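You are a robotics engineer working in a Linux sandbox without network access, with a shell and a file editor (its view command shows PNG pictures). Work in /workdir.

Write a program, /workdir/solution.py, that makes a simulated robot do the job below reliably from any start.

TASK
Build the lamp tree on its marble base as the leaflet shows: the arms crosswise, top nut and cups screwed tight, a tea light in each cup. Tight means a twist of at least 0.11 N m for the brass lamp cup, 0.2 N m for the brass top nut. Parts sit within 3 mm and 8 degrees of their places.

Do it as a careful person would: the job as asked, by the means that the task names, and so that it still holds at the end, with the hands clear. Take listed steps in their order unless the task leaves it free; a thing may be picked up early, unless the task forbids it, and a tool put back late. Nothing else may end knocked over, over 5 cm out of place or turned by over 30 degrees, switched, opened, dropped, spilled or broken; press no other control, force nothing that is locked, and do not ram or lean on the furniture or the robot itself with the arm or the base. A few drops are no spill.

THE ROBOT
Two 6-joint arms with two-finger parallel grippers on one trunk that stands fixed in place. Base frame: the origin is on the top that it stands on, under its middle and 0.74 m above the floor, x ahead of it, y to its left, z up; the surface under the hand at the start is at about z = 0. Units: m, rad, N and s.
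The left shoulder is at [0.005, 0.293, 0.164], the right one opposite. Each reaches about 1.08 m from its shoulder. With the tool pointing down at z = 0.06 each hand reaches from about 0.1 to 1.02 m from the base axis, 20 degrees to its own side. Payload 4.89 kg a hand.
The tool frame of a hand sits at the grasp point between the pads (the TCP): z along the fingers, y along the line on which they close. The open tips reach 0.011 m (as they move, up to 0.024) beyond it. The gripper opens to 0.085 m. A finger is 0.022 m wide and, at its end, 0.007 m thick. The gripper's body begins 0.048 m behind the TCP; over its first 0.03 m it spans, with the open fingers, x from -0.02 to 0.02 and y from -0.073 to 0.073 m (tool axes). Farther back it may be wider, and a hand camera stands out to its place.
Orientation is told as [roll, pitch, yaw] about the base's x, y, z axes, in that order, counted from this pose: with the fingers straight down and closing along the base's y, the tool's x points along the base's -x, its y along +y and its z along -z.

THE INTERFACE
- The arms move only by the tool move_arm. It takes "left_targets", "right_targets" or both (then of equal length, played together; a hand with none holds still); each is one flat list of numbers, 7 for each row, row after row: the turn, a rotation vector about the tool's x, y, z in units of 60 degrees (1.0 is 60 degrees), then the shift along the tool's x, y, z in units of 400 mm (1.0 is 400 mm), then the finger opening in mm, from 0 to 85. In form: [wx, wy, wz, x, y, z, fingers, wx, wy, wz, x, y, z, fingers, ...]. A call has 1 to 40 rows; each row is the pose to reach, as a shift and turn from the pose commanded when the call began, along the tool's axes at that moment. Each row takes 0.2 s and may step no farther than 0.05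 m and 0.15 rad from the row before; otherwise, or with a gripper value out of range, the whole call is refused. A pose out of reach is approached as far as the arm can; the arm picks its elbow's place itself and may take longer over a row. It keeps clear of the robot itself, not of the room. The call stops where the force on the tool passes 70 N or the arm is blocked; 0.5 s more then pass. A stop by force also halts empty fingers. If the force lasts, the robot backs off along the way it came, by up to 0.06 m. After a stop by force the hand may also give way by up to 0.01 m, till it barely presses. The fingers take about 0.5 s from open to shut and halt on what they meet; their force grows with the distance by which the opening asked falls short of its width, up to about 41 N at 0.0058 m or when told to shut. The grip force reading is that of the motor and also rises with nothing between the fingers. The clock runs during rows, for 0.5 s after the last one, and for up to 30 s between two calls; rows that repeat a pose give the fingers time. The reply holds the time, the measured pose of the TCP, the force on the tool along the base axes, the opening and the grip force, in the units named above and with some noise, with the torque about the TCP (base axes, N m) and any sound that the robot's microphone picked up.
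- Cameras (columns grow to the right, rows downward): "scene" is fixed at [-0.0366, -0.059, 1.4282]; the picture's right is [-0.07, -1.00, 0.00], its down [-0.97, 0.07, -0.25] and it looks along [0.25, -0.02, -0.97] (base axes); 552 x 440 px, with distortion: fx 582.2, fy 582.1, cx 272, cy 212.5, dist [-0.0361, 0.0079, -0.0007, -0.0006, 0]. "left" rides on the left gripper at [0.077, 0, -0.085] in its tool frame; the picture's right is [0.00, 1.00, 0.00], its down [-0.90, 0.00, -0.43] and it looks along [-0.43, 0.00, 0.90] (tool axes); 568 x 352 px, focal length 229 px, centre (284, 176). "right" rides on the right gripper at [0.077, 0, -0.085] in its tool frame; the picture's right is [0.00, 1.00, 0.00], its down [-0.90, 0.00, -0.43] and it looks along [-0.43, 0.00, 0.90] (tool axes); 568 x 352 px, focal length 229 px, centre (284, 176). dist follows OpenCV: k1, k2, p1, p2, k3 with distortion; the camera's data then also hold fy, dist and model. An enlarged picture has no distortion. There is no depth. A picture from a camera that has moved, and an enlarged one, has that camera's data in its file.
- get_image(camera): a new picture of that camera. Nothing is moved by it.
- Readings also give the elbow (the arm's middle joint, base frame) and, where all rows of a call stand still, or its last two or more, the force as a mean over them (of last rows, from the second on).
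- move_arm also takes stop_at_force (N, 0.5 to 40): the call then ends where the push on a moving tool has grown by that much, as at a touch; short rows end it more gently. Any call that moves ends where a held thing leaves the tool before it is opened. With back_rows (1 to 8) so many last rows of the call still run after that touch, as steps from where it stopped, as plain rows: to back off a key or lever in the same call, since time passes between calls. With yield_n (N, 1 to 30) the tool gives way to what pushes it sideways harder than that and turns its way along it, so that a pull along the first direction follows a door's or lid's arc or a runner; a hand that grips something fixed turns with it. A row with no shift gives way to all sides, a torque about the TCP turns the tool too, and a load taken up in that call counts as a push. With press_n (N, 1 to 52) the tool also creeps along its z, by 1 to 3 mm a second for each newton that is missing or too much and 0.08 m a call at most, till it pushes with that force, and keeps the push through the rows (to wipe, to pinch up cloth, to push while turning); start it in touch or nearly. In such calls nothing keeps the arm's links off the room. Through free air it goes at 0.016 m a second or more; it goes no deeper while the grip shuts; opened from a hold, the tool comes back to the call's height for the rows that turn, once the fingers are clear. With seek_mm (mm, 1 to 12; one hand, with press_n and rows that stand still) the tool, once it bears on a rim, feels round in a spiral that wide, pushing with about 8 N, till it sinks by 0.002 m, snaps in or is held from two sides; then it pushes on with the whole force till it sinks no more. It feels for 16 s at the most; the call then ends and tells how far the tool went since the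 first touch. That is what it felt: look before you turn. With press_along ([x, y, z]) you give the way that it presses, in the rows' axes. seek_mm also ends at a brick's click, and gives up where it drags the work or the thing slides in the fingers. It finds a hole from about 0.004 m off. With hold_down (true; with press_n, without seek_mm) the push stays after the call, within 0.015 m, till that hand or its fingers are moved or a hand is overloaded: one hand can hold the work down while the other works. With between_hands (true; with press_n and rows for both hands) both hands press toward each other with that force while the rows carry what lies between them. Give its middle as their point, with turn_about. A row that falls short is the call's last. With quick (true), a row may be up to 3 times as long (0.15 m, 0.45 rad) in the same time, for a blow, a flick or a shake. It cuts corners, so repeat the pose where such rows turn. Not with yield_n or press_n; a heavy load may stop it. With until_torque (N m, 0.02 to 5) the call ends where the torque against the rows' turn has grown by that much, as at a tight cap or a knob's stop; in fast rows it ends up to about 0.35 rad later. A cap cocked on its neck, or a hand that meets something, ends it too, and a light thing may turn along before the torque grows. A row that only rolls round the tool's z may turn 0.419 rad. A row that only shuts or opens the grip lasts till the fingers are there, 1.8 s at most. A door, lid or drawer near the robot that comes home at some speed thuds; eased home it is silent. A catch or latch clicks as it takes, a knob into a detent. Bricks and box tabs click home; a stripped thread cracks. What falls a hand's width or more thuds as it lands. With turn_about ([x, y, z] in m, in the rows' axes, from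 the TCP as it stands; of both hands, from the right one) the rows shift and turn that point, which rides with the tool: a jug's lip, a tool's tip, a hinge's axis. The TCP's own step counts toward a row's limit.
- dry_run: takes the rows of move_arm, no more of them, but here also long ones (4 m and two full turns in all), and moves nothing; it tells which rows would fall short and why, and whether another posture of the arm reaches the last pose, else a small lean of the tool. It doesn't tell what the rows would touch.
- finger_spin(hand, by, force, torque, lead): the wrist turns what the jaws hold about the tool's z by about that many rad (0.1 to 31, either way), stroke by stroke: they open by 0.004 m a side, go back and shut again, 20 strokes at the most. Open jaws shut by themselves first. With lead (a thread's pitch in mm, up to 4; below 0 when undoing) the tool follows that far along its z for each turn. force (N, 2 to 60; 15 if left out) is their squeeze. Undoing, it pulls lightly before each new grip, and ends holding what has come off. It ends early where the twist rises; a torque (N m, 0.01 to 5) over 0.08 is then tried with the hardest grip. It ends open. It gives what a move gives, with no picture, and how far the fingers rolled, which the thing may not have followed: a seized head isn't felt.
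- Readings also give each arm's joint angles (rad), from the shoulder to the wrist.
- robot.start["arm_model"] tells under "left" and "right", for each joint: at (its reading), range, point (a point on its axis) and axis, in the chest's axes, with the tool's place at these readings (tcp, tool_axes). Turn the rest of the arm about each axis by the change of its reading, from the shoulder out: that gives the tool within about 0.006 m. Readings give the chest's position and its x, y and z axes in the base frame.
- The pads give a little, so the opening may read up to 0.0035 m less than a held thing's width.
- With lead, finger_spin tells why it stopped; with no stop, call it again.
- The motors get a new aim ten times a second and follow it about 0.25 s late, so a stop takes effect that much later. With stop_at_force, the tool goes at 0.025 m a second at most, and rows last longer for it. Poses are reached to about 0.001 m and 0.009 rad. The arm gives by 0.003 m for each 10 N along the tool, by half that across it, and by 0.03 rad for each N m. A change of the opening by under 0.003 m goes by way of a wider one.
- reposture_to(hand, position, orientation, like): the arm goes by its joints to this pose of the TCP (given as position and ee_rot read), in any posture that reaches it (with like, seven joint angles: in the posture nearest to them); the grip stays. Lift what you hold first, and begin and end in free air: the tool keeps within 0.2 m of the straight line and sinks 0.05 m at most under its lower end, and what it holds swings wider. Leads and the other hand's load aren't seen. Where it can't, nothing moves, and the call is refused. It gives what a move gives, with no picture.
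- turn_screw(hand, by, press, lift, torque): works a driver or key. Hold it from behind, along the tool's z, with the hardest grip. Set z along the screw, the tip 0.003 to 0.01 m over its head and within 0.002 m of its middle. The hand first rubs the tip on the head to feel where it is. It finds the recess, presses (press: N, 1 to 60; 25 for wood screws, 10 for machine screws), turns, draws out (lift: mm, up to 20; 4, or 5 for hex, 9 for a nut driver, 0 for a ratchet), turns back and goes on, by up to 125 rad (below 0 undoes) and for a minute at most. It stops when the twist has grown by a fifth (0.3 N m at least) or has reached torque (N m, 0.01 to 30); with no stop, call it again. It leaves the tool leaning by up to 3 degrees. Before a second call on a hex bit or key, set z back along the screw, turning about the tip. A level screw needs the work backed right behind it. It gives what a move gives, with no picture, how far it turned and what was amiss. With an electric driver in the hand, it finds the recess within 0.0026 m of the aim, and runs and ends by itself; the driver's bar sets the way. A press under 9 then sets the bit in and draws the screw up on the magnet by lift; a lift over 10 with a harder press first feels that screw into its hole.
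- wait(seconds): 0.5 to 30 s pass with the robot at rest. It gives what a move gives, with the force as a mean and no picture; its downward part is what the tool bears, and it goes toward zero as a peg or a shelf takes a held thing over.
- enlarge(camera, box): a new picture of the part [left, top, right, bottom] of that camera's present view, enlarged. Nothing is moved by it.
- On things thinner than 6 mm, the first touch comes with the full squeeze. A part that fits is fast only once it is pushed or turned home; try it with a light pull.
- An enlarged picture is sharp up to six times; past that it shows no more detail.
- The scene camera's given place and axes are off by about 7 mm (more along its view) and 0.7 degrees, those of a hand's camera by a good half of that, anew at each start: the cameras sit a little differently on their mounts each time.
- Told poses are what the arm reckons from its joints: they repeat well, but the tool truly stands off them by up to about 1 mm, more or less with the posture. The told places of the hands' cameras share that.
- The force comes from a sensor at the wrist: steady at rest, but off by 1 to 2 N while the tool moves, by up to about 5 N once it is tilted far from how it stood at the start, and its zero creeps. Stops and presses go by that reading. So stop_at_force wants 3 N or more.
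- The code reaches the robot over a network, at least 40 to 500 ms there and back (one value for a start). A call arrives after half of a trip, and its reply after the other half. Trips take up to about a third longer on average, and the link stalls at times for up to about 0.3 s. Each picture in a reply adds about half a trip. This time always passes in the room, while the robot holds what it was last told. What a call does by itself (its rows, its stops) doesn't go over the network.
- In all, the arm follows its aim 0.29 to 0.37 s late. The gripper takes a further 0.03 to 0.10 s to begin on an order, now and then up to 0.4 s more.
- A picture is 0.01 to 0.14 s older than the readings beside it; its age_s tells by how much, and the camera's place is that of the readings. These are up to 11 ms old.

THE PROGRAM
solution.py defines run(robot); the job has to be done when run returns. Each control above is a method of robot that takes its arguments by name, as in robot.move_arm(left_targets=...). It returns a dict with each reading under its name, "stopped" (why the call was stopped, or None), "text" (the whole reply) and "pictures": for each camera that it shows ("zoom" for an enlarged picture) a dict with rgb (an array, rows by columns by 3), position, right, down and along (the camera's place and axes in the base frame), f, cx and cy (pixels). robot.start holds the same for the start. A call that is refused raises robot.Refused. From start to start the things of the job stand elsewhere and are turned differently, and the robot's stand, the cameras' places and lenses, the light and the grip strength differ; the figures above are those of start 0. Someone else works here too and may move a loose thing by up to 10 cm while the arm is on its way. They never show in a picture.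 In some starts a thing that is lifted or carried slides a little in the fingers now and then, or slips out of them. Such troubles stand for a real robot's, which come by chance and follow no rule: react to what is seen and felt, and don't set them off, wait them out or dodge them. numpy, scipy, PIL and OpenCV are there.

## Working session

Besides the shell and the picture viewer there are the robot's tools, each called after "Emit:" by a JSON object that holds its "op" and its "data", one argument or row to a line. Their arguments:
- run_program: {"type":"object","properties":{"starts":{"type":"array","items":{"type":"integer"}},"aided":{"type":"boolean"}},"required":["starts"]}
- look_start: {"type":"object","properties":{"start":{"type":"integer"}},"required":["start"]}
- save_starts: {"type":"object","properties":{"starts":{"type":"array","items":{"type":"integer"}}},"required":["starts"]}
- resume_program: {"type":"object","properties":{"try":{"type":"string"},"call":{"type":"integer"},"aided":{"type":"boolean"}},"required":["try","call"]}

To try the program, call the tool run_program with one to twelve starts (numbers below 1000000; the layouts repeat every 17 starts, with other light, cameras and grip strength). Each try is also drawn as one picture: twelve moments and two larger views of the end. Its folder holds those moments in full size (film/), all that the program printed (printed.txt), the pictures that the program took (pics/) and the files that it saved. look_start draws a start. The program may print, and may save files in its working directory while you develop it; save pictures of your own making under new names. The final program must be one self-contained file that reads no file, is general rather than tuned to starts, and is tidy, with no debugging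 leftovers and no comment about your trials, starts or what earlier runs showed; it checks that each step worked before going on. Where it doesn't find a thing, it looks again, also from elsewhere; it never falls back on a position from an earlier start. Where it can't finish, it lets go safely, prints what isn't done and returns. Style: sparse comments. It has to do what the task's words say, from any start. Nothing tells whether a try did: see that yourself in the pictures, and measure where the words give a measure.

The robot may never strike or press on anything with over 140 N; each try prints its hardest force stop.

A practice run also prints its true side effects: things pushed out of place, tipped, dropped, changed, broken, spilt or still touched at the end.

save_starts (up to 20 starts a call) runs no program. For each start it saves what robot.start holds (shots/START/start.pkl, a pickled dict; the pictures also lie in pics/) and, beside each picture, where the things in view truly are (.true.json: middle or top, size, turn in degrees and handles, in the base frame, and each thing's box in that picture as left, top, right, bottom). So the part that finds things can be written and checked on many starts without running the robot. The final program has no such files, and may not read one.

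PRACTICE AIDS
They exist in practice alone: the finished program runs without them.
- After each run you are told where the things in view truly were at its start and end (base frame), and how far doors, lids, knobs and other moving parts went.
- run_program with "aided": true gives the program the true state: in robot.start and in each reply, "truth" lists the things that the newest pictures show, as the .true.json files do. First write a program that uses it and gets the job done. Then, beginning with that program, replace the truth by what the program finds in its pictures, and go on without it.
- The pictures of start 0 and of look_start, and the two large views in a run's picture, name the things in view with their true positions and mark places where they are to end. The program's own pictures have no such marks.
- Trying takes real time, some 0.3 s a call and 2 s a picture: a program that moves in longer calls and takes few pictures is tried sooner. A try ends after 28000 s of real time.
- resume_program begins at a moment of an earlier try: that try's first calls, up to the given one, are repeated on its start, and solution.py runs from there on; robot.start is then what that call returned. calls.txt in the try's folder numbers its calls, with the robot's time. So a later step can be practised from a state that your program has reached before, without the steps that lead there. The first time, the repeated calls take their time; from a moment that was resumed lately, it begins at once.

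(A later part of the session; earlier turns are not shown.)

```bash
cd /workdir && md5sum solution.py /tmp/solution_037.py && ls runs | tail -20 && wc -l src/*.py && cat runs/037_start80/printed.txt | tail -40 && ls runs/037_start80/pics | wc -l
```

```text
0c93bb5d89bc5ab10cd795f501b67c6f  solution.py
0c93bb5d89bc5ab10cd795f501b67c6f  /tmp/solution_037.py
036_start61
036_start62
036_start63
036_start64
036_start65
036_start66
036_start67
036_start68
037_start69
037_start70
037_start71
037_start72
037_start73
037_start74
037_start75
037_start76
037_start77
037_start78
037_start79
037_start80
    64 src/a_head.py
    96 src/b_body.py
   183 src/c_parts.py
   130 src/d_plan.py
   265 src/e_sight.py
   120 src/f_find.py
   184 src/g_rig.py
    75 src/h_table.py
   145 src/i_scene.py
   139 src/j_hold.py
   163 src/k_move.py
   195 src/l_handle.py
   333 src/m_build.py
    14 src/z_run.py
  2106 total
the top nut slipped out of the fingers; trying again
the tea light could not be picked up; trying again
the tea light could not be picked up; trying again
the tea light could not be picked up; trying again
the tea light could not be picked up; trying again
the tea light could not be picked up; trying again
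the tea light could not be picked up; trying again
Giving up: the tea light could not be picked up. Not done: 4 x tea light.
782
```

```bash
cd /workdir && cat src/l_handle.py
```

```text
# ---------------------------------------------------------------- picking up and putting down

HOVER, PICK_PLAY, RELEASE_PLAY = 0.06, 0.016, 0.009
TIGHT, ROOMY = 0.003, 0.012
SIDE_GIVE = 0.00015  # metres for each newton
Approach = namedtuple("Approach", "room yaw swing")


class Handler(Mover):
    def __init__(self, robot):
        super().__init__(robot)
        self.dead_ends = set()

    def room_above(self, hand, hold, place, yaws, play, parts, rise=HOVER):
        """For each yaw, the least clearance on the way straight down to the place."""
        heights = np.linspace(0, rise, int(rise / 0.035) + 2)
        poses = np.vstack([hold.poses(place + height * UP, yaws) for height in heights])
        return self.space(hand, hand_balls(WIDTH[hold.kind] + play), parts).slack(poses).reshape(len(heights), -1).min(0)

    @staticmethod
    def best_yaw(hand, yaws, rooms, swing=0.0):
        best = np.argmax(np.minimum(rooms, ROOMY) + 0.02 * np.minimum(rooms, 0.03) - 0.0003 * abs(wrap(yaws - hand.pose[3])))
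        return Approach(min(rooms[best], ROOMY), yaws[best], swing)

    def pick_approach(self, hand, part, hold, rises=(CRUISE, HOVER), tree=None):
        """The best yaw for taking a part, with the way above it free for the first of the rises that allows one."""
        yaws = hold.yaws(part)
        if (hand, hold.tilt, part) in self.dead_ends or abs(abs(hold.lean) - part.lean) > 0.3:
            return Approach(-1, yaws[0], 0.0)
        others = [other for other in (tree or self.scene.tree) + self.scene.loose if other is not part]
        for rise in rises:
            approach = self.best_yaw(hand, yaws, self.room_above(hand, hold, part.place, yaws, PICK_PLAY, others, rise))
            if approach.room > TIGHT:
                break
        return approach

    def come_over(self, hand, part, hold):
        """Returns the yaw at which the hand then hovers, or None if the part isn't where it can be taken so."""
        scene, yaw = self.scene, self.pick_approach(hand, part, hold).yaw
        self.travel(hand, self.raised(hand, hold.pose(part.place + HOVER * UP, yaw)))
        scene.look(hand)
        for _ in range(3):
            approach, expected = self.pick_approach(hand, part, hold), part.place
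            if part not in scene.loose or scene.tree_lost or approach.room <= TIGHT:
                break
            self.travel(hand, hold.pose(expected + HOVER * UP, approach.yaw))
            if scene.refine(hand, part) and np.linalg.norm(part.place - expected) < 0.004:
                return nearest_angle(hold.yaws(part), approach.yaw)
        return None

    def pick(self, hand, part, hold):
        """Returns False if the part turns out not to lie where it can be taken so."""
        hand.grip(WIDTH[part.kind] + PICK_PLAY)
        try:
            yaw = self.come_over(hand, part, hold)
            if yaw is None:
                return False
            held = Part.resting(part.kind, part.middle, tipped(yaw, hold.lean))
            hand.descend(*hold.tool(held.place, yaw))
        except NoWay:
            self.dead_ends.add((hand, hold.tilt, part))
            self.lift_out(hand)
            return False
        self.scene.forget(part)
        hand.grip(0.0)
        if not hand.grips(part.kind):
            raise Trouble(f"the fingers missed the {part.kind}")
        hand.load = Load(held, hold.turned, hand.tool)
        pose = hand.pose
        hand.shift(max(self.raised(hand, pose, pose[2] + HOVER)[2] - pose[2], 0.01) * UP)
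        return True

    def inspect(self, hand):
        """Measures how the load sits in the fingers; returns whether the picture shows that clearly."""
        load = hand.load
        part, frame = load.part(hand.tool), hand.tool[1]
        zoom = hand.picture(part.surroundings(0.008))
        zoom.held, trials = [], []
        slides = [(0.0015, 0.02, 0.006), (0.005, 0.1, 0.006), (0.012, 0.3, 0.006)]
        for shift, nod, lean in slides + [(0.005, 0.1, 0.12)] * (load.kind not in BAR_REACH):
            trial = part.copy()
            doubt = [shift, 0.0015, shift, lean, nod, lean]
            support = fit([trial], [zoom], doubt, axes=frame, pivot=part.at(load.hold.touch))
            trials.append((support - 10 * np.linalg.norm(trial.place - part.place) - 0.4 * lean, support, trial))
        _, support, part = max(trials, key=lambda trial: trial[0])
        if support > 0.5:
            load.note(part, hand.tool)
        return support > 0.5

    def lower(self, hand, height, depth=0.0, beyond=0.007):
        """Lets the load down toward that height, or a little beyond, giving way to what guides it over the given depth.

        Returns how far above that height it comes to rest.
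        """
        unloaded, jams = hand.force(), 0
        gap = hand.load.part(hand.tool).place[2] - height
        while jams < 4:
            if 0.012 < gap < depth - 0.016:
                way, step = min(gap - 0.006, 0.05), 0.004
            else:
                way, step = np.clip(gap + 0.003, 0.003, 0.022), 0.001
            stopped = hand.shift(-way * UP, step=step, stop_at_force=4 + jams)
            push = hand.force() - unloaded
            before, gap = gap, hand.load.part(hand.tool).place[2] - height
            if gap < 0.0018 and (stopped or push[2] > 2):
                break
            if gap < -beyond:
                raise Trouble(f"the {hand.load.kind} found nothing to rest on")
            jams += bool(stopped) or gap > before - way / 2
            if stopped or np.linalg.norm(push[:2]) > 1:
                hand.shift(SIDE_GIVE * np.r_[push[:2], 2 * max(push[2], 0)])
        return gap

    def let_go(self, hand, kind, rise):
        hand.load = None
        hand.grip(WIDTH[kind] + RELEASE_PLAY)
        hand.shift(rise * UP)

    def free_spot(self, hand, hold, takers):
        """A place and yaw at which the hand can set a part down so that one of the takers can go on with it."""
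        table, parts = self.scene.table, self.scene.finished_tree() + self.scene.loose
        prisms = np.array(table.prisms + [prism for part in parts for prism in part.prisms()])
        prisms[:, 6] = 0
        places = table.POINTS[24::5, ::5].reshape(-1, 3)
        places = places[table.bare(places, 0.035)]
        gaps = gap_to_prisms(places, prisms)
        cost = np.linalg.norm(places[:, :2] - hand.pose[:2], axis=1) - 4 * np.minimum(gaps, 0.07)
        cost += 2 * np.maximum(0.3 - places[:, 0], 0)
        outline = tipped(ALL_YAWS, hold.lean) @ Part(hold.kind, np.zeros(3)).balls()[:, :3].T * [[1], [1], [0]]
        then = next(righting_holds(hold.kind, hold.lean)) if hold.lean else FITTING_HOLD[hold.kind]
        order = np.argsort(cost)
        for place in places[np.r_[order[:150:3], order[150::9]]] + hold.level * UP:
            points = (place + outline.transpose(0, 2, 1)).reshape(-1, 3)
            free = table.bare(points, 0.024) & (gap_to_prisms(points, prisms) > 0.035)
            rooms = np.where(free.reshape(len(ALL_YAWS), -1).all(1), 1.0, -1.0)
            if rooms.max() > 0:
                rooms = np.minimum(rooms, self.room_above(hand, hold, place, ALL_YAWS, RELEASE_PLAY, parts, CRUISE))
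            if rooms.max() > 0.01 and takers:
                again = np.max([self.room_above(taker, then, place, ALL_YAWS, PICK_PLAY, parts, CRUISE)
                                for taker in takers], 0)
                if hold.kind in BAR_REACH:
                    again = np.maximum(again, np.roll(again, len(again) // 2))
                rooms = np.minimum(rooms, again if hold.kind in BAR_REACH or hold.lean else again.max())
            if rooms.max() > 0.01:
                return place, self.best_yaw(hand, ALL_YAWS, rooms).yaw
        return None

    def set_down(self, hand, takers=()):
        load, checked = hand.load, None
        for _ in range(4):
            spot = self.free_spot(hand, load.hold, takers) or self.free_spot(hand, load.hold, ())
            if spot is None:
                raise Trouble(f"there is no free place for the {load.kind}")
            if checked is not None and np.linalg.norm(spot[0] - checked) < 0.06:
                break
            self.travel(hand, self.raised(hand, load.hold.pose(spot[0] + HOVER * UP, spot[1])))
            self.scene.look(hand)
            checked = spot[0]
        place, yaw = spot
        self.travel(hand, load.hold.pose(place + HOVER * UP, yaw))
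        self.inspect(hand)
        hand.descend(*load.tool_for(place + 0.015 * UP, yaw))
        self.lower(hand, place[2], beyond=0.03)
        self.let_go(hand, load.kind, HOVER)
        if load.hold.lean:
            self.scene.last_seen[load.kind] = place
            self.lift_out(hand)
            self.scene.look(hand)
        else:
            self.scene.loose.append(Part(load.kind, place, about_z(yaw)))

    def bring_nearer(self, parts, takers):
        """Moves one of some like parts on toward where a taker can pick it up for fitting; False if no hand can."""
        options = [(rank, hold, part) for part in parts for rank, hold in enumerate(shifting_holds(part))]
        options.sort(key=lambda option: option[0])
        for (rise, least), (_, hold, part), hand in product(((CRUISE, 0.008), (HOVER, TIGHT)), options, self.hands):
            wanted = self.hands if hold.turned.lean else takers
            if self.pick_approach(hand, part, hold, [rise]).room > least and self.free_spot(hand, hold.turned, wanted):
                if self.pick(hand, part, hold):
                    self.set_down(hand, wanted)
                return True
        return False

    def rescue(self):
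        """Brings nearer the parts to which the finished tree would bar the way from above."""
        def within_reach(part):
            return any(self.pick_approach(hand, part, hold, [CRUISE], self.scene.finished_tree()).room > TIGHT
                       for hold, hand in product(shifting_holds(part), self.hands))

        for _ in range(len(self.scene.loose)):
            stranded = (part for part in list(self.scene.loose) if not within_reach(part))
            if not any(self.bring_nearer([part], self.hands) for part in stranded):
                return
```

```bash
cd /workdir && cat src/i_scene.py src/f_find.py
```

```text
# ---------------------------------------------------------------- what is where

COUNT = {"red bead": 1, "long arm": 1, "green bead": 1, "short arm": 1, "top nut": 1, "cup": 4, "tea light": 4}
CONVINCING = 0.57
ARM_PLAY = 0.1  # rad
FAINTEST_WICK = 0.08
# How far a part leans once it has fallen over; a cup on its side rolls upright again.
FALLEN = {"red bead": (1.19, np.pi / 2), "green bead": (1.45,), "top nut": (1.78,),
          "cup": (np.pi,), "tea light": (np.pi / 2,)}


def match(picture, part, reach, covers):
    """Fits a part that lies on the table; tells how well edges and colours then agree with it (0 to 1)."""
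    fit([part], [picture], [reach, reach, 0.003, 0, 0, 0.06 if part.upright else 0.35], covers, pivot=part.middle)
    part.place = picture.eye + (part.place - picture.eye) * picture.eye[2] / (picture.eye[2] - part.lowest)
    part.place[2] -= part.lowest
    support = fit([part], [picture], [0.001, 0.001, 0, 0, 0, 0.01], covers)
    return likeness(picture, part, picture.hidden(covers)) ** 0.75 * np.sqrt(support)


def match_any_way(picture, part, reach, covers):
    """The same for a part that may have fallen over."""
    frames = [part.frame if part.upright else np.eye(3)]
    for lean in FALLEN.get(part.kind, ()):
        frames += list(tipped(np.arange(12 if lean < np.pi else 1) * np.pi / 6, lean))
    trials = [Part.resting(part.kind, part.middle, frame) for frame in frames]
    merits = [match(picture, trial, reach + 0.006, covers) for trial in trials]
    merit, best = max(zip(merits, trials), key=lambda entry: entry[0] + 0.15 * entry[1].upright)
    if part.kind == "tea light":
        best = max(best, best.flipped(), key=lambda light: wick_contrast(picture, light) or FAINTEST_WICK)
    part.place, part.frame = best.place, best.frame
    return merit


def restack(tree):
    """Centres each part over the post or stud that it sits on."""
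    studs = [part.stud(side) for part in tree if part.kind in BAR_REACH for side in (-1, 1)]
    for part in tree[1:]:
        guide = tree[0].place if part.kind in POST_LEVELS else min(studs, key=lambda stud: np.linalg.norm(stud - part.place))
        part.place = np.r_[guide[:2], part.place[2]]


def fit_tree(tree, picture, reach):
    """Fits the base, then each arm within its play on the post; tells how well all edges then agree (0 to 1)."""
    base, before = tree[0], tree[0].copy()
    fit([base], [picture], [reach, reach, 0, 0, 0, 5 * reach], tree[1:])
    move_together(tree[1:], base.place - before.place, turn_vector(base.frame @ before.frame.T), before.place)
    restack(tree)
    for arm in [part for part in tree if part.kind in BAR_REACH]:
        branch = [arm] + [part for part in tree if part.kind not in POST_LEVELS and 0 < part.place[2] - arm.place[2] < 0.04]
        trial = [part.copy() for part in branch]
        move_together(trial, np.zeros(3), wrap(heading(base.frame) - heading(arm.frame), np.pi / 2) * UP)
        if fit(trial, [picture], [0, 0, 0, 0, 0, ARM_PLAY], [part for part in tree if part not in branch]) > 0.45:
            move_together(branch, np.zeros(3), turn_vector(trial[0].frame @ arm.frame.T))
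    edges = Edges(picture, tree)
    return edges.support() if len(edges.points) > 12 else 0.0


class Scene:
    """The tree, base first, and the loose parts, as last seen."""

    def __init__(self, arms):
        self.table, self.tree, self.loose = Table(arms), [], []
        self.tree_lost, self.last_seen, self.quarter = True, {}, None
        self.upset = False

    def finished_tree(self):
        """The tree as it will stand, as far as that is decided."""
        if self.quarter is None:
            return self.tree
        return self.tree + [seat.stand_in() for seat in planned_seats(self.tree[0], self.quarter)[len(self.tree) - 1:]]

    def lying(self, kind):
        return [part for part in self.loose if part.kind == kind]

    def missing(self):
        present = [part.kind for part in self.tree + self.loose]
        return [kind for kind, count in COUNT.items() if present.count(kind) < count]

    def forget(self, part):
        self.loose.remove(part)
        self.last_seen[part.kind] = part.place

    def look(self, hand, for_loose=True):
        """Brings all that the hand's camera shows up to date; returns the picture."""
        picture = hand.picture()
        self.table.add(picture)
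        if self.tree_lost or bare_share(picture, self.tree[0], picture.hidden(self.tree[1:]), margin=0.004) > 0.02:
            self._find_tree(hand, picture)
        hidden = picture.hidden(self.tree)
        for part in [part for part in self.loose if bare_share(picture, part, hidden) > 0.75]:
            self.forget(part)
        for kind in self.missing() * for_loose:
            self._find_loose(hand, picture, kind)
        self.table.update(self.tree + self.loose)
        return picture

    def _find_tree(self, hand, picture):
        self.tree_lost, trials = True, []
        for guess in [*slab_guesses(picture, picture.hidden()), *self.tree[:1]]:
            if not picture.shows(guess.at(SHAPES["base"][0].rings[2])).any():
                continue
            zoom = hand.picture(guess.surroundings(0.03))
            nearest = wrap(heading(guess.frame) - heading((self.tree or [guess])[0].frame), np.pi / 2)
            for spin in (nearest, nearest - np.copysign(np.pi / 2, nearest))[:1 + (len(self.tree) > 2)]:
                tree = [part.copy() for part in self.tree or [guess]]
                move_together(tree, guess.place - tree[0].place, spin * UP)
                support = fit_tree(tree, zoom, 0.014)
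                trials.append((likeness(zoom, tree[0], zoom.hidden(tree[1:])) * np.sqrt(support) - 0.03 * abs(spin), tree))
            if max(merit for merit, _ in trials) > 0.7:
                break
        merit, tree = max(trials, key=lambda trial: trial[0], default=(0, None))
        if merit > 0.4:
            self.tree, self.tree_lost = self.tree or tree, False
            for part, found in zip(self.tree, tree):
                part.place, part.frame = found.place, found.frame

    def _match(self, picture, part, reach):
        others = [other for other in self.tree + self.loose if other is not part]
        return (match_any_way if self.upset else match)(picture, part, reach, others)

    def _find_loose(self, hand, picture, kind):
        hidden, found = picture.hidden(self.tree + self.loose), []
        room = COUNT[kind] - [part.kind for part in self.tree + self.loose + picture.held].count(kind)
        least_size, least_likeness = (0.35, 0.2) if self.upset else (0.6, 0.4)
        for part in guesses(picture, kind, hidden, least_size) if room else ():
            if shown_share(picture, part, hidden) > 0.8 and likeness(picture, part, hidden) > least_likeness:
                found.append((self._match(hand.picture(part.surroundings(0.025)), part, 0.012), part))
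        for merit, part in sorted(found, key=lambda entry: -entry[0]):
            apart = all(np.linalg.norm(part.middle - other.middle) > 0.015 for other in self.loose)
            if room and merit > CONVINCING and apart:
                self.loose.append(part)
                room -= 1

    def refine(self, hand, part):
        """Measures a loose part from close by, unless the tree hides it; forgets it if it isn't there."""
        zoom = hand.picture(part.surroundings(0.014))
        hidden = zoom.hidden(self.tree)
        if shown_share(zoom, part, hidden) < 0.35 and bare_share(zoom, part, hidden) < 0.2:
            return True
        if self._match(zoom, part, 0.008) < CONVINCING:
            self.forget(part)
        return part in self.loose


# ---------------------------------------------------------------- finding things

FELT, WHITE, BRASS, WOOD, RED, GREEN, OTHER, DARK = range(8)
TONES = [(FELT, (0, 0)), (FELT, (-0.1, -0.1)), (WHITE, (0.3, 0.16)), (WOOD, (0.53, -0.22)), (WOOD, (0.75, -0.3)),
         (BRASS, (0.6, -0.9)), (BRASS, (0.3, -0.8)), (RED, (1.5, 0.25)), (GREEN, (-0.6, -0.5)), (OTHER, (-0.2, 0.5))]
COLOUR = {"base": WHITE, "red bead": RED, "green bead": GREEN, "long arm": WOOD, "short arm": WOOD,
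          "top nut": BRASS, "cup": BRASS, "tea light": WHITE}


def grown(mask, pixels):
    size = 2 * int(round(pixels)) + 1
    return cv2.dilate(mask.astype(np.uint8), cv2.getStructuringElement(cv2.MORPH_ELLIPSE, (size, size))) > 0


def painted(picture, part):
    """Where the picture should show the part's own colour; sides that mirror the felt or lie in shade don't."""
    if COLOUR[part.kind] not in (WHITE, WOOD):
        return picture.silhouette([part]) > 0
    points = part.at(SHAPES[part.kind][0].rings)
    heights = points[..., 2]
    return picture.blot([points[heights > heights.max() - 0.2 * np.ptp(heights)]]) > 0


def filling(picture, part, hidden):
    """How well the part's outline is filled with its colour (0 to 1); 0 where too little of it shows."""
    core = painted(picture, part)
    colours = picture.colours[core & ~hidden & (picture.colours != DARK)]
    if len(colours) < max(0.3 * core.sum(), 20):
        return 0.0
    own = np.mean(colours == COLOUR[part.kind])
    return own + 0.7 * min(own, 1 - own - np.mean(colours == FELT))


def likeness(picture, part, hidden):
    """How well the picture's colours agree with the part standing free on the felt (0 to 1)."""
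    scale = picture.scale(part.place)
    near = grown(picture.silhouette([part]), max(1, 0.001 * scale))
    ring = picture.colours[grown(near, max(2, 0.004 * scale)) & ~near & ~hidden & (picture.colours != DARK)]
    if not len(ring):
        return 0.0
    return filling(picture, part, hidden) * np.mean(ring != COLOUR[part.kind]) * min(1, 1.6 * np.mean(ring == FELT))


def bare_share(picture, part, hidden, margin=0.0):
    """How much felt shows where the part should be."""
    core = ~grown(~painted(picture, part), np.clip(margin * picture.scale(part.place), 1, 10))
    shown = core & ~hidden
    return (picture.colours[shown] == FELT).sum() / max(shown.sum(), 0.3 * core.sum(), 60)


def shown_share(picture, part, hidden):
    """How much of the part is not covered; 0 unless all of it is within the picture."""
    pixels = picture.project(part.at(SHAPES[part.kind][0].rings))
    if not ((pixels > 2) & (pixels < picture.size - 3)).all():
        return 0.0
    return 1 - hidden[grown(painted(picture, part), 2)].mean()


def wick_contrast(picture, light):
    """How clearly a tea light's wick stands out from what is to either side of it; None if it is turned away."""
    axis = light.frame[:, 2]
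    across = unit(np.cross(axis, picture.eye - light.place))
    wick = np.array([light.place + height * axis + off * np.cross(axis, across)
                     for height, off in product(np.linspace(0.0185, 0.0205, 5), (-0.0008, 0, 0.0008))])
    wick = wick[picture.shows(wick, [light])]
    if len(wick) < 5:
        return None
    shade = np.log(picture.sample(picture.project(wick[:, None] + np.outer(np.arange(-14, 15) / 4000, across))).mean(2) + 10)
    steps = np.array([shade[:, 8:-8] - shade[:, :-16], shade[:, 8:-8] - shade[:, 16:]])
    return max(steps.min(0).max(), -steps.max(0).min())


def guesses(picture, kind, hidden, least):
    """Rough poses at which the picture shows a patch of the kind's colour, at least that share of its width across."""
    mask = (picture.colours == COLOUR[kind]) & ~hidden
    mask = ndimage.binary_fill_holes(cv2.morphologyEx(mask.astype(np.uint8), cv2.MORPH_CLOSE, np.ones((3, 3))))
    mask = cv2.morphologyEx(mask.astype(np.uint8), cv2.MORPH_OPEN, np.ones((5, 5)))
    solid = SHAPES[kind][0]
    level = max(map(tuple, solid.profile))[1]
    if solid.half is not None:
        for outline in cv2.findContours(mask, cv2.RETR_EXTERNAL, cv2.CHAIN_APPROX_SIMPLE)[0]:
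            points = picture.on_level(outline[:, 0].astype(float), level)
            middle, sides, angle = cv2.minAreaRect(points[:, :2].astype(np.float32))
            if (abs(np.sort(sides) - 2 * np.sort(solid.half)) < 0.026).all():
                yield Part(kind, [*middle, 0], about_z(np.radians(angle + 90 * (sides[1] > sides[0]))))
        return
    depth = cv2.distanceTransform(mask, cv2.DIST_L2, 5)
    peaks = np.argwhere((depth > 2.5) & (depth == ndimage.maximum_filter(depth, 9)))
    taken = []
    for row, column in sorted(peaks, key=lambda peak: -depth[tuple(peak)]):
        place = picture.on_level(np.array([column, row], float), level)
        size = depth[row, column] / picture.scale(place) / (WIDTH[kind] / 2)
        if least < size < 1.4 and all(np.linalg.norm(place - other) > 0.6 * WIDTH[kind] for other in taken):
            taken.append(place)
            yield Part(kind, [*place[:2], 0])


def slab_guesses(picture, hidden):
    """The base at up to two places where a square of its size holds most white and is best ringed by felt."""
    cell = 0.003
    steps, near = np.arange(-150, 151) * cell, np.arange(-38, 39) * cell
    points = np.dstack(np.broadcast_arrays(picture.eye[0] + steps[:, None], picture.eye[1] + steps, SLAB_TOP))
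    pixels = np.clip(picture.project(points), -9, 9999).astype(np.float32)
    evidence = ((picture.colours == WHITE).astype(np.float32) - (picture.colours == FELT)) * ~hidden
    evidence = cv2.remap(evidence, pixels[..., 0], pixels[..., 1], cv2.INTER_LINEAR)
    yaws, merits = np.arange(0, np.pi / 2, 0.06), []
    for c, s in zip(np.cos(yaws), np.sin(yaws)):
        out = np.maximum(abs(c * near[:, None] + s * near), abs(c * near - s * near[:, None])) - SLAB_HALF
        inside, ring = out < 0, (out > 0) & (out < 0.015)
        whiteness = cv2.filter2D(evidence, -1, inside / inside.sum(), borderType=cv2.BORDER_CONSTANT)
        frame = cv2.filter2D(evidence, -1, ring / -ring.sum(), borderType=cv2.BORDER_CONSTANT)
        merits.append(np.maximum(whiteness, 0) * np.maximum(frame, 0))
    merits = np.array(merits)
    for _ in range(2):
        yaw, row, column = np.unravel_index(np.argmax(merits), merits.shape)
        if merits[yaw, row, column] > 0.12:
            yield Part("base", [*points[row, column, :2], 0], about_z(yaws[yaw]))
        merits[:, np.linalg.norm(points - points[row, column], axis=2) < 2 * SLAB_HALF] = 0
```

```bash
cd /workdir && cat src/m_build.py src/z_run.py
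```

```text
# ---------------------------------------------------------------- the job

LOOSE, SNUG = 0.09, 0.12  # N m


class Builder(Handler):
    def __init__(self, robot):
        super().__init__(robot)
        self.done = []

    def around(self, seat, tree=None):
        """What the hand has to keep clear of at a seat: all but the part and the one it rests on."""
        beneath = seat.place - 0.004 * UP
        return [part for part in (tree or self.scene.tree) + self.scene.loose
                if part is not seat.part and (part.kind == "base" or gap_to_prisms(beneath, np.array(part.prisms())) > 0)]

    def seat_approach(self, hand, seat, tree=None):
        """The best yaw for fitting a part; for a thread also how far the hand can swing round it."""
        hold, parts = FITTING_HOLD[seat.kind], self.around(seat, tree)
        rooms = self.room_above(hand, hold, seat.place, seat.yaws, RELEASE_PLAY, parts, seat.clear)
        for steps in (18, 15, 12, 10, 8, 6, 4, 2) if seat.kind in THREAD else (0,):
            swing = 2 * steps * (ALL_YAWS[1] - ALL_YAWS[0])
            approach = self.best_yaw(hand, seat.yaws, ndimage.minimum_filter1d(rooms, 2 * steps + 1, mode="wrap"), swing)
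            if approach.room > 0.007:
                break
        return approach

    def fitters(self, seat):
        """The hands that get at the seat, with their approaches."""
        self.find_tree()
        approaches = {hand: self.seat_approach(hand, seat) for hand in self.hands}
        approaches = {hand: approach for hand, approach in approaches.items() if approach.room > TIGHT}
        if not approaches:
            raise Trouble(f"no hand can reach the place of the {seat.kind}")
        return approaches

    def fetch(self, seat):
        """Picks up a part for the seat with a hand that can fit it there; returns that hand."""
        scene, hold = self.scene, FITTING_HOLD[seat.kind]

        def best_choice(rise):
            choices = []
            for (hand, at_seat), part in product(fitters.items(), scene.lying(seat.kind)):
                room = self.pick_approach(hand, part, hold, [rise]).room
                merit = room + at_seat.room + 0.001 * at_seat.swing - 0.003 * np.linalg.norm(hand.pose[:3] - part.place)
                if room > TIGHT:
                    choices.append((merit, hand, part))
            return max(choices, key=lambda choice: choice[0])[1:] if choices else None

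        for _ in range(8):
            if not self.search(lambda: scene.lying(seat.kind), scene.last_seen.get(seat.kind)):
                raise Trouble(f"no {seat.kind} was found")
            fitters = self.fitters(seat)
            choice = best_choice(CRUISE)
            if choice is None and self.bring_nearer(scene.lying(seat.kind), list(fitters)):
                continue
            choice = choice or best_choice(HOVER)
            if choice is None:
                raise Trouble(f"no hand can get at the {seat.kind}")
            if self.pick(*choice, hold):
                return choice[0]
        raise Trouble(f"the {seat.kind} could not be picked up")

    def top_view(self, hand, yaw, tilt):
        """A pose over the tree from which the camera sees the marble slab."""
        base = self.scene.tree[0]
        offsets = sorted(product((0, 0.05, -0.05, 0.1, -0.1, 0.15, -0.15), repeat=2), key=np.linalg.norm)
        steps = np.linspace(-SLAB_HALF, SLAB_HALF, 5)
        outline = [[x, y, SLAB_TOP] for x, y in product(steps, repeat=2) if max(abs(x), abs(y)) > 0.05]
        for lean, swing in product((tilt, -0.3), (0, 0.5, -0.5, 1, -1, 1.7, -1.7, 2.5, -2.5)):
            poses = np.array([[*base.place[:2] + offset, CRUISE + 0.01, yaw + swing, lean] for offset in offsets])
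            pose = self.viewpoint(hand, poses, base.at(outline), self.scene.tree[1:])
            if pose is not None:
                return pose
        raise Trouble("the marble base can't be seen")

    def side_views(self, hand, seat, yaw):
        """Up to two poses beside the one for fitting, from which the camera sees the guide's top past the load."""
        offsets = sorted(product((0.02, 0.04, 0, -0.02, -0.04, 0.06), (0.04, 0.025, 0.055, 0.07, 0), (0.03, 0.06, 0.1)),
                         key=lambda offset: abs(offset[1] - 0.04) + offset[2] + 0.4 * abs(offset[0] - 0.02))
        points = seat.ring(0.024 if seat.guide.kind == "cup" else 0.012)
        covers, views = [part for part in self.scene.tree if part is not seat.guide], []
        for swing, side in product((0, 0.4, -0.4, 0.9, -0.9), (MIRROR, 1)):
            places = seat.entry + (side * np.array(offsets)) @ about_z(yaw + swing).T
            poses = np.array([FITTING_HOLD[seat.kind].pose(place, yaw + swing) for place in places])
            pose = self.viewpoint(hand, poses, points, covers)
            if pose is not None and all(np.linalg.norm(hand.view(pose).eye - hand.view(view).eye) > 0.035 for view in views):
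                views.append(pose)
            if len(views) == 2:
                break
        return views

    def come_over_tree(self, hand, seat):
        """Sees from above where the tree stands now; returns the approach, or None if this hand can't get to the seat."""
        scene = self.scene
        for _ in range(5):
            approach, expected = self.fitters(seat).get(hand), seat.place
            if approach is None:
                return None
            self.travel(hand, self.top_view(hand, approach.yaw, FITTING_HOLD[seat.kind].tilt))
            picture = scene.look(hand)
            if not scene.tree_lost and np.linalg.norm(seat.place - expected) < 0.005:
                fit_tree(scene.tree, picture, 0.007)
                return approach
        raise Trouble("the tree can't be made out")

    def aim(self, hand, seat):
        """Measures the seat's guide from two sides; returns the approach, or None if this hand can't get there."""
        scene, guide = self.scene, seat.guide
        for _ in range(3):
            approach, zooms = self.come_over_tree(hand, seat), []
            if approach is None:
                return None
            for pose in self.side_views(hand, seat, approach.yaw):
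                self.travel(hand, pose)
                zooms.append(hand.picture(seat.ring(0.034)))
            if not zooms:
                return None
            level, covers = guide.place[2], [part for part in scene.tree if part is not guide]
            doubt = [0.004, 0.004, 0.001 * (len(zooms) > 1), 0, 0, 0.03 if guide.kind in BAR_REACH else 0.003]
            support = fit([guide], zooms, doubt, covers, pivot=seat.entry)
            guide.place[2] = level
            if support > 0.45:
                return approach._replace(yaw=nearest_angle(seat.yaws, approach.yaw))
            scene.tree_lost = True
        raise Trouble(f"the place of the {seat.kind} was not found")

    def put(self, hand, seat):
        """Brings the load onto its seat and lets go of it; returns False if it has to be taken anew for that."""
        approach, load = self.aim(hand, seat), hand.load
        if approach is None:
            return False
        self.travel(hand, load.hold.pose(seat.entry + 0.028 * UP, approach.yaw))
        if not self.inspect(hand):
            return False
        place, frame = load.tool_for(seat.entry + 0.004 * UP, approach.yaw)
        way = place - np.outer(np.linspace(0, seat.depth + 0.004, 8), UP)
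        space = self.space(hand, hand_balls(WIDTH[seat.kind] + RELEASE_PLAY), self.around(seat))
        if space.slack_at(way, np.tile(frame, (len(way), 1, 1))).min() < 0:
            return False
        seat.tried, depth = True, seat.depth - seat.standing_out
        hand.descend(place, frame)
        if self.lower(hand, seat.height + seat.standing_out, depth) > min(0.005, 0.6 * depth):
            raise Trouble(f"the {seat.kind} jammed on its way down")
        if seat.kind in THREAD:
            hand.twist(approach.swing / 2, seat.place, THREAD[seat.kind].pitch, until_torque=SNUG)
        self.let_go(hand, seat.kind, seat.clear)
        return True

    def seated(self, hand, seat):
        """The part as the camera shows it on its seat, or None."""
        part = seat.stand_in()
        part.place[2] += seat.standing_out / 2
        zoom = hand.picture(part.surroundings(0.012))
        play = 0.004 if seat.part else 0.002
        doubt = [play, play, 0.004 + seat.standing_out / 2, 0, 0, 0.05 * (seat.kind in BAR_REACH)]
        support = fit([part], [zoom], doubt, [other for other in self.scene.tree if other is not seat.part])
        return part if support > 0.5 and filling(zoom, part, zoom.hidden()) > 0.45 else None

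    def look_at_seat(self, seat):
        """Looks from two heights whether the part is on its seat; returns a hand that then hovers there, and the part."""
        fitters = self.fitters(seat)
        hand = max(fitters, key=lambda hand: fitters[hand].swing - np.linalg.norm(hand.pose[:3] - seat.place))
        hand.grip(WIDTH[seat.kind] + RELEASE_PLAY)
        approach = self.come_over_tree(hand, seat)
        if approach is None:
            raise Trouble(f"the place of the {seat.kind} is out of reach")
        pose = FITTING_HOLD[seat.kind].pose(seat.place + seat.clear * UP, approach.yaw)
        for view in (self.raised(hand, pose, pose[2] + 0.04), pose):
            self.travel(hand, view)
            part = self.seated(hand, seat)
            if part:
                break
        return hand, part

    def mount(self, seat, anew):
        """Gets a part onto its seat; returns the hand that then hovers there. With anew, a load is first set down."""
        for hand in self.hands:
            seat.tried &= not hand.load
            if hand.load and (anew or hand.load.hold is not FITTING_HOLD[seat.kind]):
                self.set_down(hand, self.hands)
        hand, part = next((hand for hand in self.hands if hand.load), None), None
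        if hand is None and seat.tried:
            hand, part = self.look_at_seat(seat)
            seat.tried = part is not None
        for _ in range(4):
            if part:
                break
            if hand is None or not hand.load:
                self.rescue()
                hand = self.fetch(seat)
            if not self.put(hand, seat):
                self.set_down(hand, list(self.fitters(seat)))
            elif (part := self.seated(hand, seat)) is None:
                break
        if part is None:
            raise Trouble(f"the {seat.kind} is not in its place")
        part.place[2] = seat.height
        seat.part = part
        self.scene.tree.append(part)
        return hand

    @staticmethod
    def tighten(hand, seat, end, felt):
        """Turns on in small steps with the hardest grip, adding each twist to felt.

        Returns the twist reached once that is ample or the fingers keep slipping round the part, else None.
        """
        thread, unloaded = THREAD[seat.kind], hand.torque()
        short, long = round(0.6 / thread.step), round(2 / thread.step)
        hand.grip(0.0)
        while hand.rolled + thread.step < end:
            if hand.twist(thread.step, seat.place):
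                raise Trouble(f"the hand was stopped at the {seat.kind}")
            felt.append(hand.read("ft_torque")[2] - unloaded)
            if felt[-1] > thread.ample and hand.torque() - unloaded > thread.ample:
                return thread.ample
            if len(felt) > short + long and np.median(felt[-long:]) > LOOSE:
                return np.percentile(felt[-long:], 92)
            if len(felt) > short and max(felt[-short:]) < LOOSE:
                felt.clear()
                break
        return None

    def fasten(self, hand, seat):
        """Turns the part down its thread, stroke by stroke, until it is tight."""
        thread, hold, width = THREAD[seat.kind], FITTING_HOLD[seat.kind], WIDTH[seat.kind]
        approach = self.seat_approach(hand, seat)
        yaw = approach.yaw + approach.swing / 2
        self.travel(hand, hold.pose(seat.place + seat.clear * UP, yaw))
        hand.descend(*hold.tool(seat.place, yaw))
        first, left = hand.rolled, 2 * np.pi * thread.length / thread.pitch

        def wind_back():
            hand.grip(width + RELEASE_PLAY)
            hand.roll(first - hand.rolled)
            hand.align(*hold.tool(seat.place, yaw))

        snug, felt, twist = False, [], None
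        while left > -25:
            if snug or felt:
                snug, twist = False, self.tighten(hand, seat, first + approach.swing, felt)
                if twist:
                    break
            else:
                hand.grip(width - 0.0035)
                if not hand.grips(seat.kind) or hand.read("grasp_force") < 5:
                    raise Trouble(f"the {seat.kind} is not between the fingers")
                snug = hand.twist(approach.swing, seat.place, thread.pitch, until_torque=SNUG) or left < 0
            left -= max(hand.rolled - first, 0.2)
            wind_back()
        if not twist or twist < 0.8 * thread.needed:
            raise Trouble(f"the {seat.kind} does not get tight")
        # Where the grip is weak, brisk strokes that slip over the part's facets add twist.
        for _ in range(int(np.ceil(np.interp(twist / thread.needed, [0.9, 1.4], [18, 0]) / approach.swing))):
            wind_back()
            hand.grip(0.0)
            hand.roll(approach.swing, step=0.28)
        self.let_go(hand, seat.kind, seat.clear)
        part = self.seated(hand, seat)
        if part is None or part.place[2] > seat.height + 0.003:
            raise Trouble(f"the {seat.kind} is tight but not down on its seat")

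    def get_clear(self):
        """After a mishap: lifts the hands straight out of where they are."""
        self.scene.upset = True
        for hand in sorted(self.hands, key=lambda hand: hand.pose[2]):
            if hand.load and not hand.grips(hand.load.kind):
                self.scene.last_seen[hand.load.kind] = hand.load.part(hand.tool).place * [1, 1, 0]
                hand.load = None
            if not hand.load and hand.asked < min(hand.width + 0.002, WIDE_OPEN):
                hand.grip(min(hand.width + RELEASE_PLAY, WIDE_OPEN))
            self.lift_out(hand)

    def persist(self, step, tries=7):
        """Does a step, going at it again after each mishap; the step is told how many there were."""
        for mishaps in range(tries):
            try:
                if mishaps:
                    self.get_clear()
                return step(mishaps)
            except Trouble as trouble:
                if mishaps == tries - 1:
                    raise
                print(f"{trouble}; trying again")

    def install(self, seat):
        def step(mishaps):
            if seat.part and not (found := self.look_at_seat(seat))[1]:
                self.scene.tree.remove(seat.part)
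                seat.part, seat.tried = None, False
            hand = found[0] if seat.part else self.mount(seat, anew=mishaps % 2 == 0)
            if seat.kind in THREAD:
                self.fasten(hand, seat)

        self.persist(step)
        self.done.append(seat.kind)
        return seat.part

    def best_quarter(self):
        """Which way the long arm should point so that the hands get at both arms and all four studs."""
        merits = []
        for quarter in (0, 1):
            tree, approaches = list(self.scene.tree), []
            for seat in planned_seats(tree[0], quarter)[1:9]:
                approaches.append([self.seat_approach(hand, seat, tree) for hand in self.hands])
                tree.append(seat.stand_in())
            rooms = [max(min(approach.room, 0.006) for approach in pair) for pair in approaches]
            swings = [max(approach.swing * (approach.room > TIGHT) for approach in pair) for pair in approaches[4:]]
            merits.append((min(rooms), min(swings), sum(swings)))
        return int(merits[1] > merits[0])

    def build(self):
        scene = self.scene
        self.persist(lambda mishaps: self.survey(), tries=3)
        for kind in POST_LEVELS:
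            if kind == "long arm":
                scene.quarter = self.best_quarter()
            self.install(on_post(kind, scene.tree[0], scene.quarter))
        arms = [part for part in scene.tree if part.kind in BAR_REACH]
        cups = [self.install(on_stud(arm, side)) for arm, side in product(arms, (-1, 1))]
        for cup in cups:
            self.install(in_cup(cup))

    def withdraw(self):
        """Sets down what is still held and takes both hands up to rest."""
        self.get_clear()
        for hand in sorted(self.hands, key=lambda hand: hand.load is None):
            if hand.load:
                self.set_down(hand)
            self.rest(hand)


def run(robot):
    builder = Builder(robot)
    try:
        builder.build()
        print("The lamp tree is finished.")
    except Trouble as trouble:
        lacking = [f"{count} x {kind}" for kind, count in (Counter(COUNT) - Counter(builder.done)).items()]
        print(f"Giving up: {trouble}. Not done: {', '.join(lacking)}.")
    try:
        builder.persist(lambda mishaps: builder.withdraw(), tries=3)
    except Trouble as trouble:
        print(f"The hands are not clear: {trouble}.")
```

```bash
cd /workdir && ls runs/037_start80 && tail -120 runs/037_start80/calls.txt | cut -c1-160
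```

```text
calls.txt
film
film.png
pics
printed.txt
solution.py
1840 3412.1 s wait
1841 3412.5 s get_image
1842 3413.0 s enlarge
1843 3415.6 s enlarge
1844 3417.6 s enlarge
1845 3419.8 s enlarge
1846 3425.7 s move_arm
1847 3426.8 s move_arm
1848 3431.5 s move_arm
1849 3432.7 s move_arm
1850 3434.0 s wait
1851 3434.3 s get_image
1852 3436.7 s move_arm
1853 3438.0 s wait
1854 3438.2 s enlarge
1855 3441.7 s move_arm
1856 3449.7 s move_arm
1857 3451.4 s move_arm
1858 3452.9 s move_arm
1859 3454.2 s wait
1860 3454.5 s get_image
1861 3456.9 s move_arm
1862 3458.2 s wait
1863 3458.4 s enlarge
1864 3462.6 s move_arm
1865 3463.9 s wait
1866 3464.2 s get_image
1867 3466.6 s move_arm
1868 3467.9 s wait
1869 3468.2 s enlarge
1870 3473.3 s move_arm
1871 3478.5 s move_arm
1872 3479.6 s move_arm
1873 3480.9 s wait
1874 3481.3 s get_image
1875 3483.2 s move_arm
1876 3484.5 s wait
1877 3484.9 s get_image
1878 3490.5 s move_arm
1879 3492.8 s move_arm
1880 3494.1 s wait
1881 3494.4 s get_image
1882 3494.9 s enlarge
1883 3497.0 s enlarge
1884 3499.3 s enlarge
1885 3505.3 s move_arm
1886 3509.3 s move_arm
1887 3510.7 s wait
1888 3511.0 s get_image
1889 3511.5 s enlarge
1890 3514.3 s enlarge
1891 3516.8 s enlarge
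1892 3522.8 s move_arm
1893 3527.7 s move_arm
1894 3528.8 s move_arm
1895 3530.1 s wait
1896 3530.4 s get_image
1897 3532.8 s move_arm
1898 3534.1 s wait
1899 3534.4 s enlarge
1900 3538.7 s move_arm
1901 3540.0 s wait
1902 3540.3 s get_image
1903 3542.5 s move_arm
1904 3543.8 s wait
1905 3544.2 s enlarge
1906 3548.3 s move_arm
1907 3549.7 s wait
1908 3550.0 s get_image
1909 3552.3 s move_arm
1910 3553.6 s wait
1911 3553.9 s enlarge
1912 3558.5 s move_arm
1913 3563.7 s move_arm
1914 3564.9 s wait
1915 3565.2 s get_image
1916 3567.2 s move_arm
1917 3568.3 s move_arm
1918 3569.6 s wait
1919 3570.0 s get_image
1920 3575.9 s move_arm
1921 3578.2 s move_arm
1922 3579.4 s wait
1923 3579.7 s get_image
1924 3580.2 s enlarge
1925 3582.4 s enlarge
1926 3588.1 s move_arm
1927 3592.1 s move_arm
1928 3593.2 s move_arm
1929 3594.5 s wait
1930 3594.9 s get_image
1931 3595.4 s enlarge
1932 3597.4 s enlarge
1933 3599.4 s enlarge
1934 3601.3 s enlarge
1935 3603.4 s enlarge
1936 3609.5 s move_arm
1937 3610.6 s move_arm
1938 3615.1 s move_arm
1939 3616.4 s wait
1940 3616.7 s get_image
1941 3619.0 s move_arm
1942 3620.3 s wait
1943 3620.6 s enlarge
1944 3625.7 s move_arm
1945 3627.0 s wait
1946 3627.3 s get_image
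1947 3629.6 s move_arm
1948 3630.9 s wait
1949 3631.2 s enlarge
1950 3636.2 s move_arm
1951 3637.5 s wait
1952 3637.9 s get_image
1953 3640.2 s move_arm
1954 3641.4 s wait
1955 3641.7 s enlarge
1956 3644.7 s move_arm
1957 3652.6 s move_arm
1958 3657.2 s move_arm
1959 3658.5 s move_arm
```

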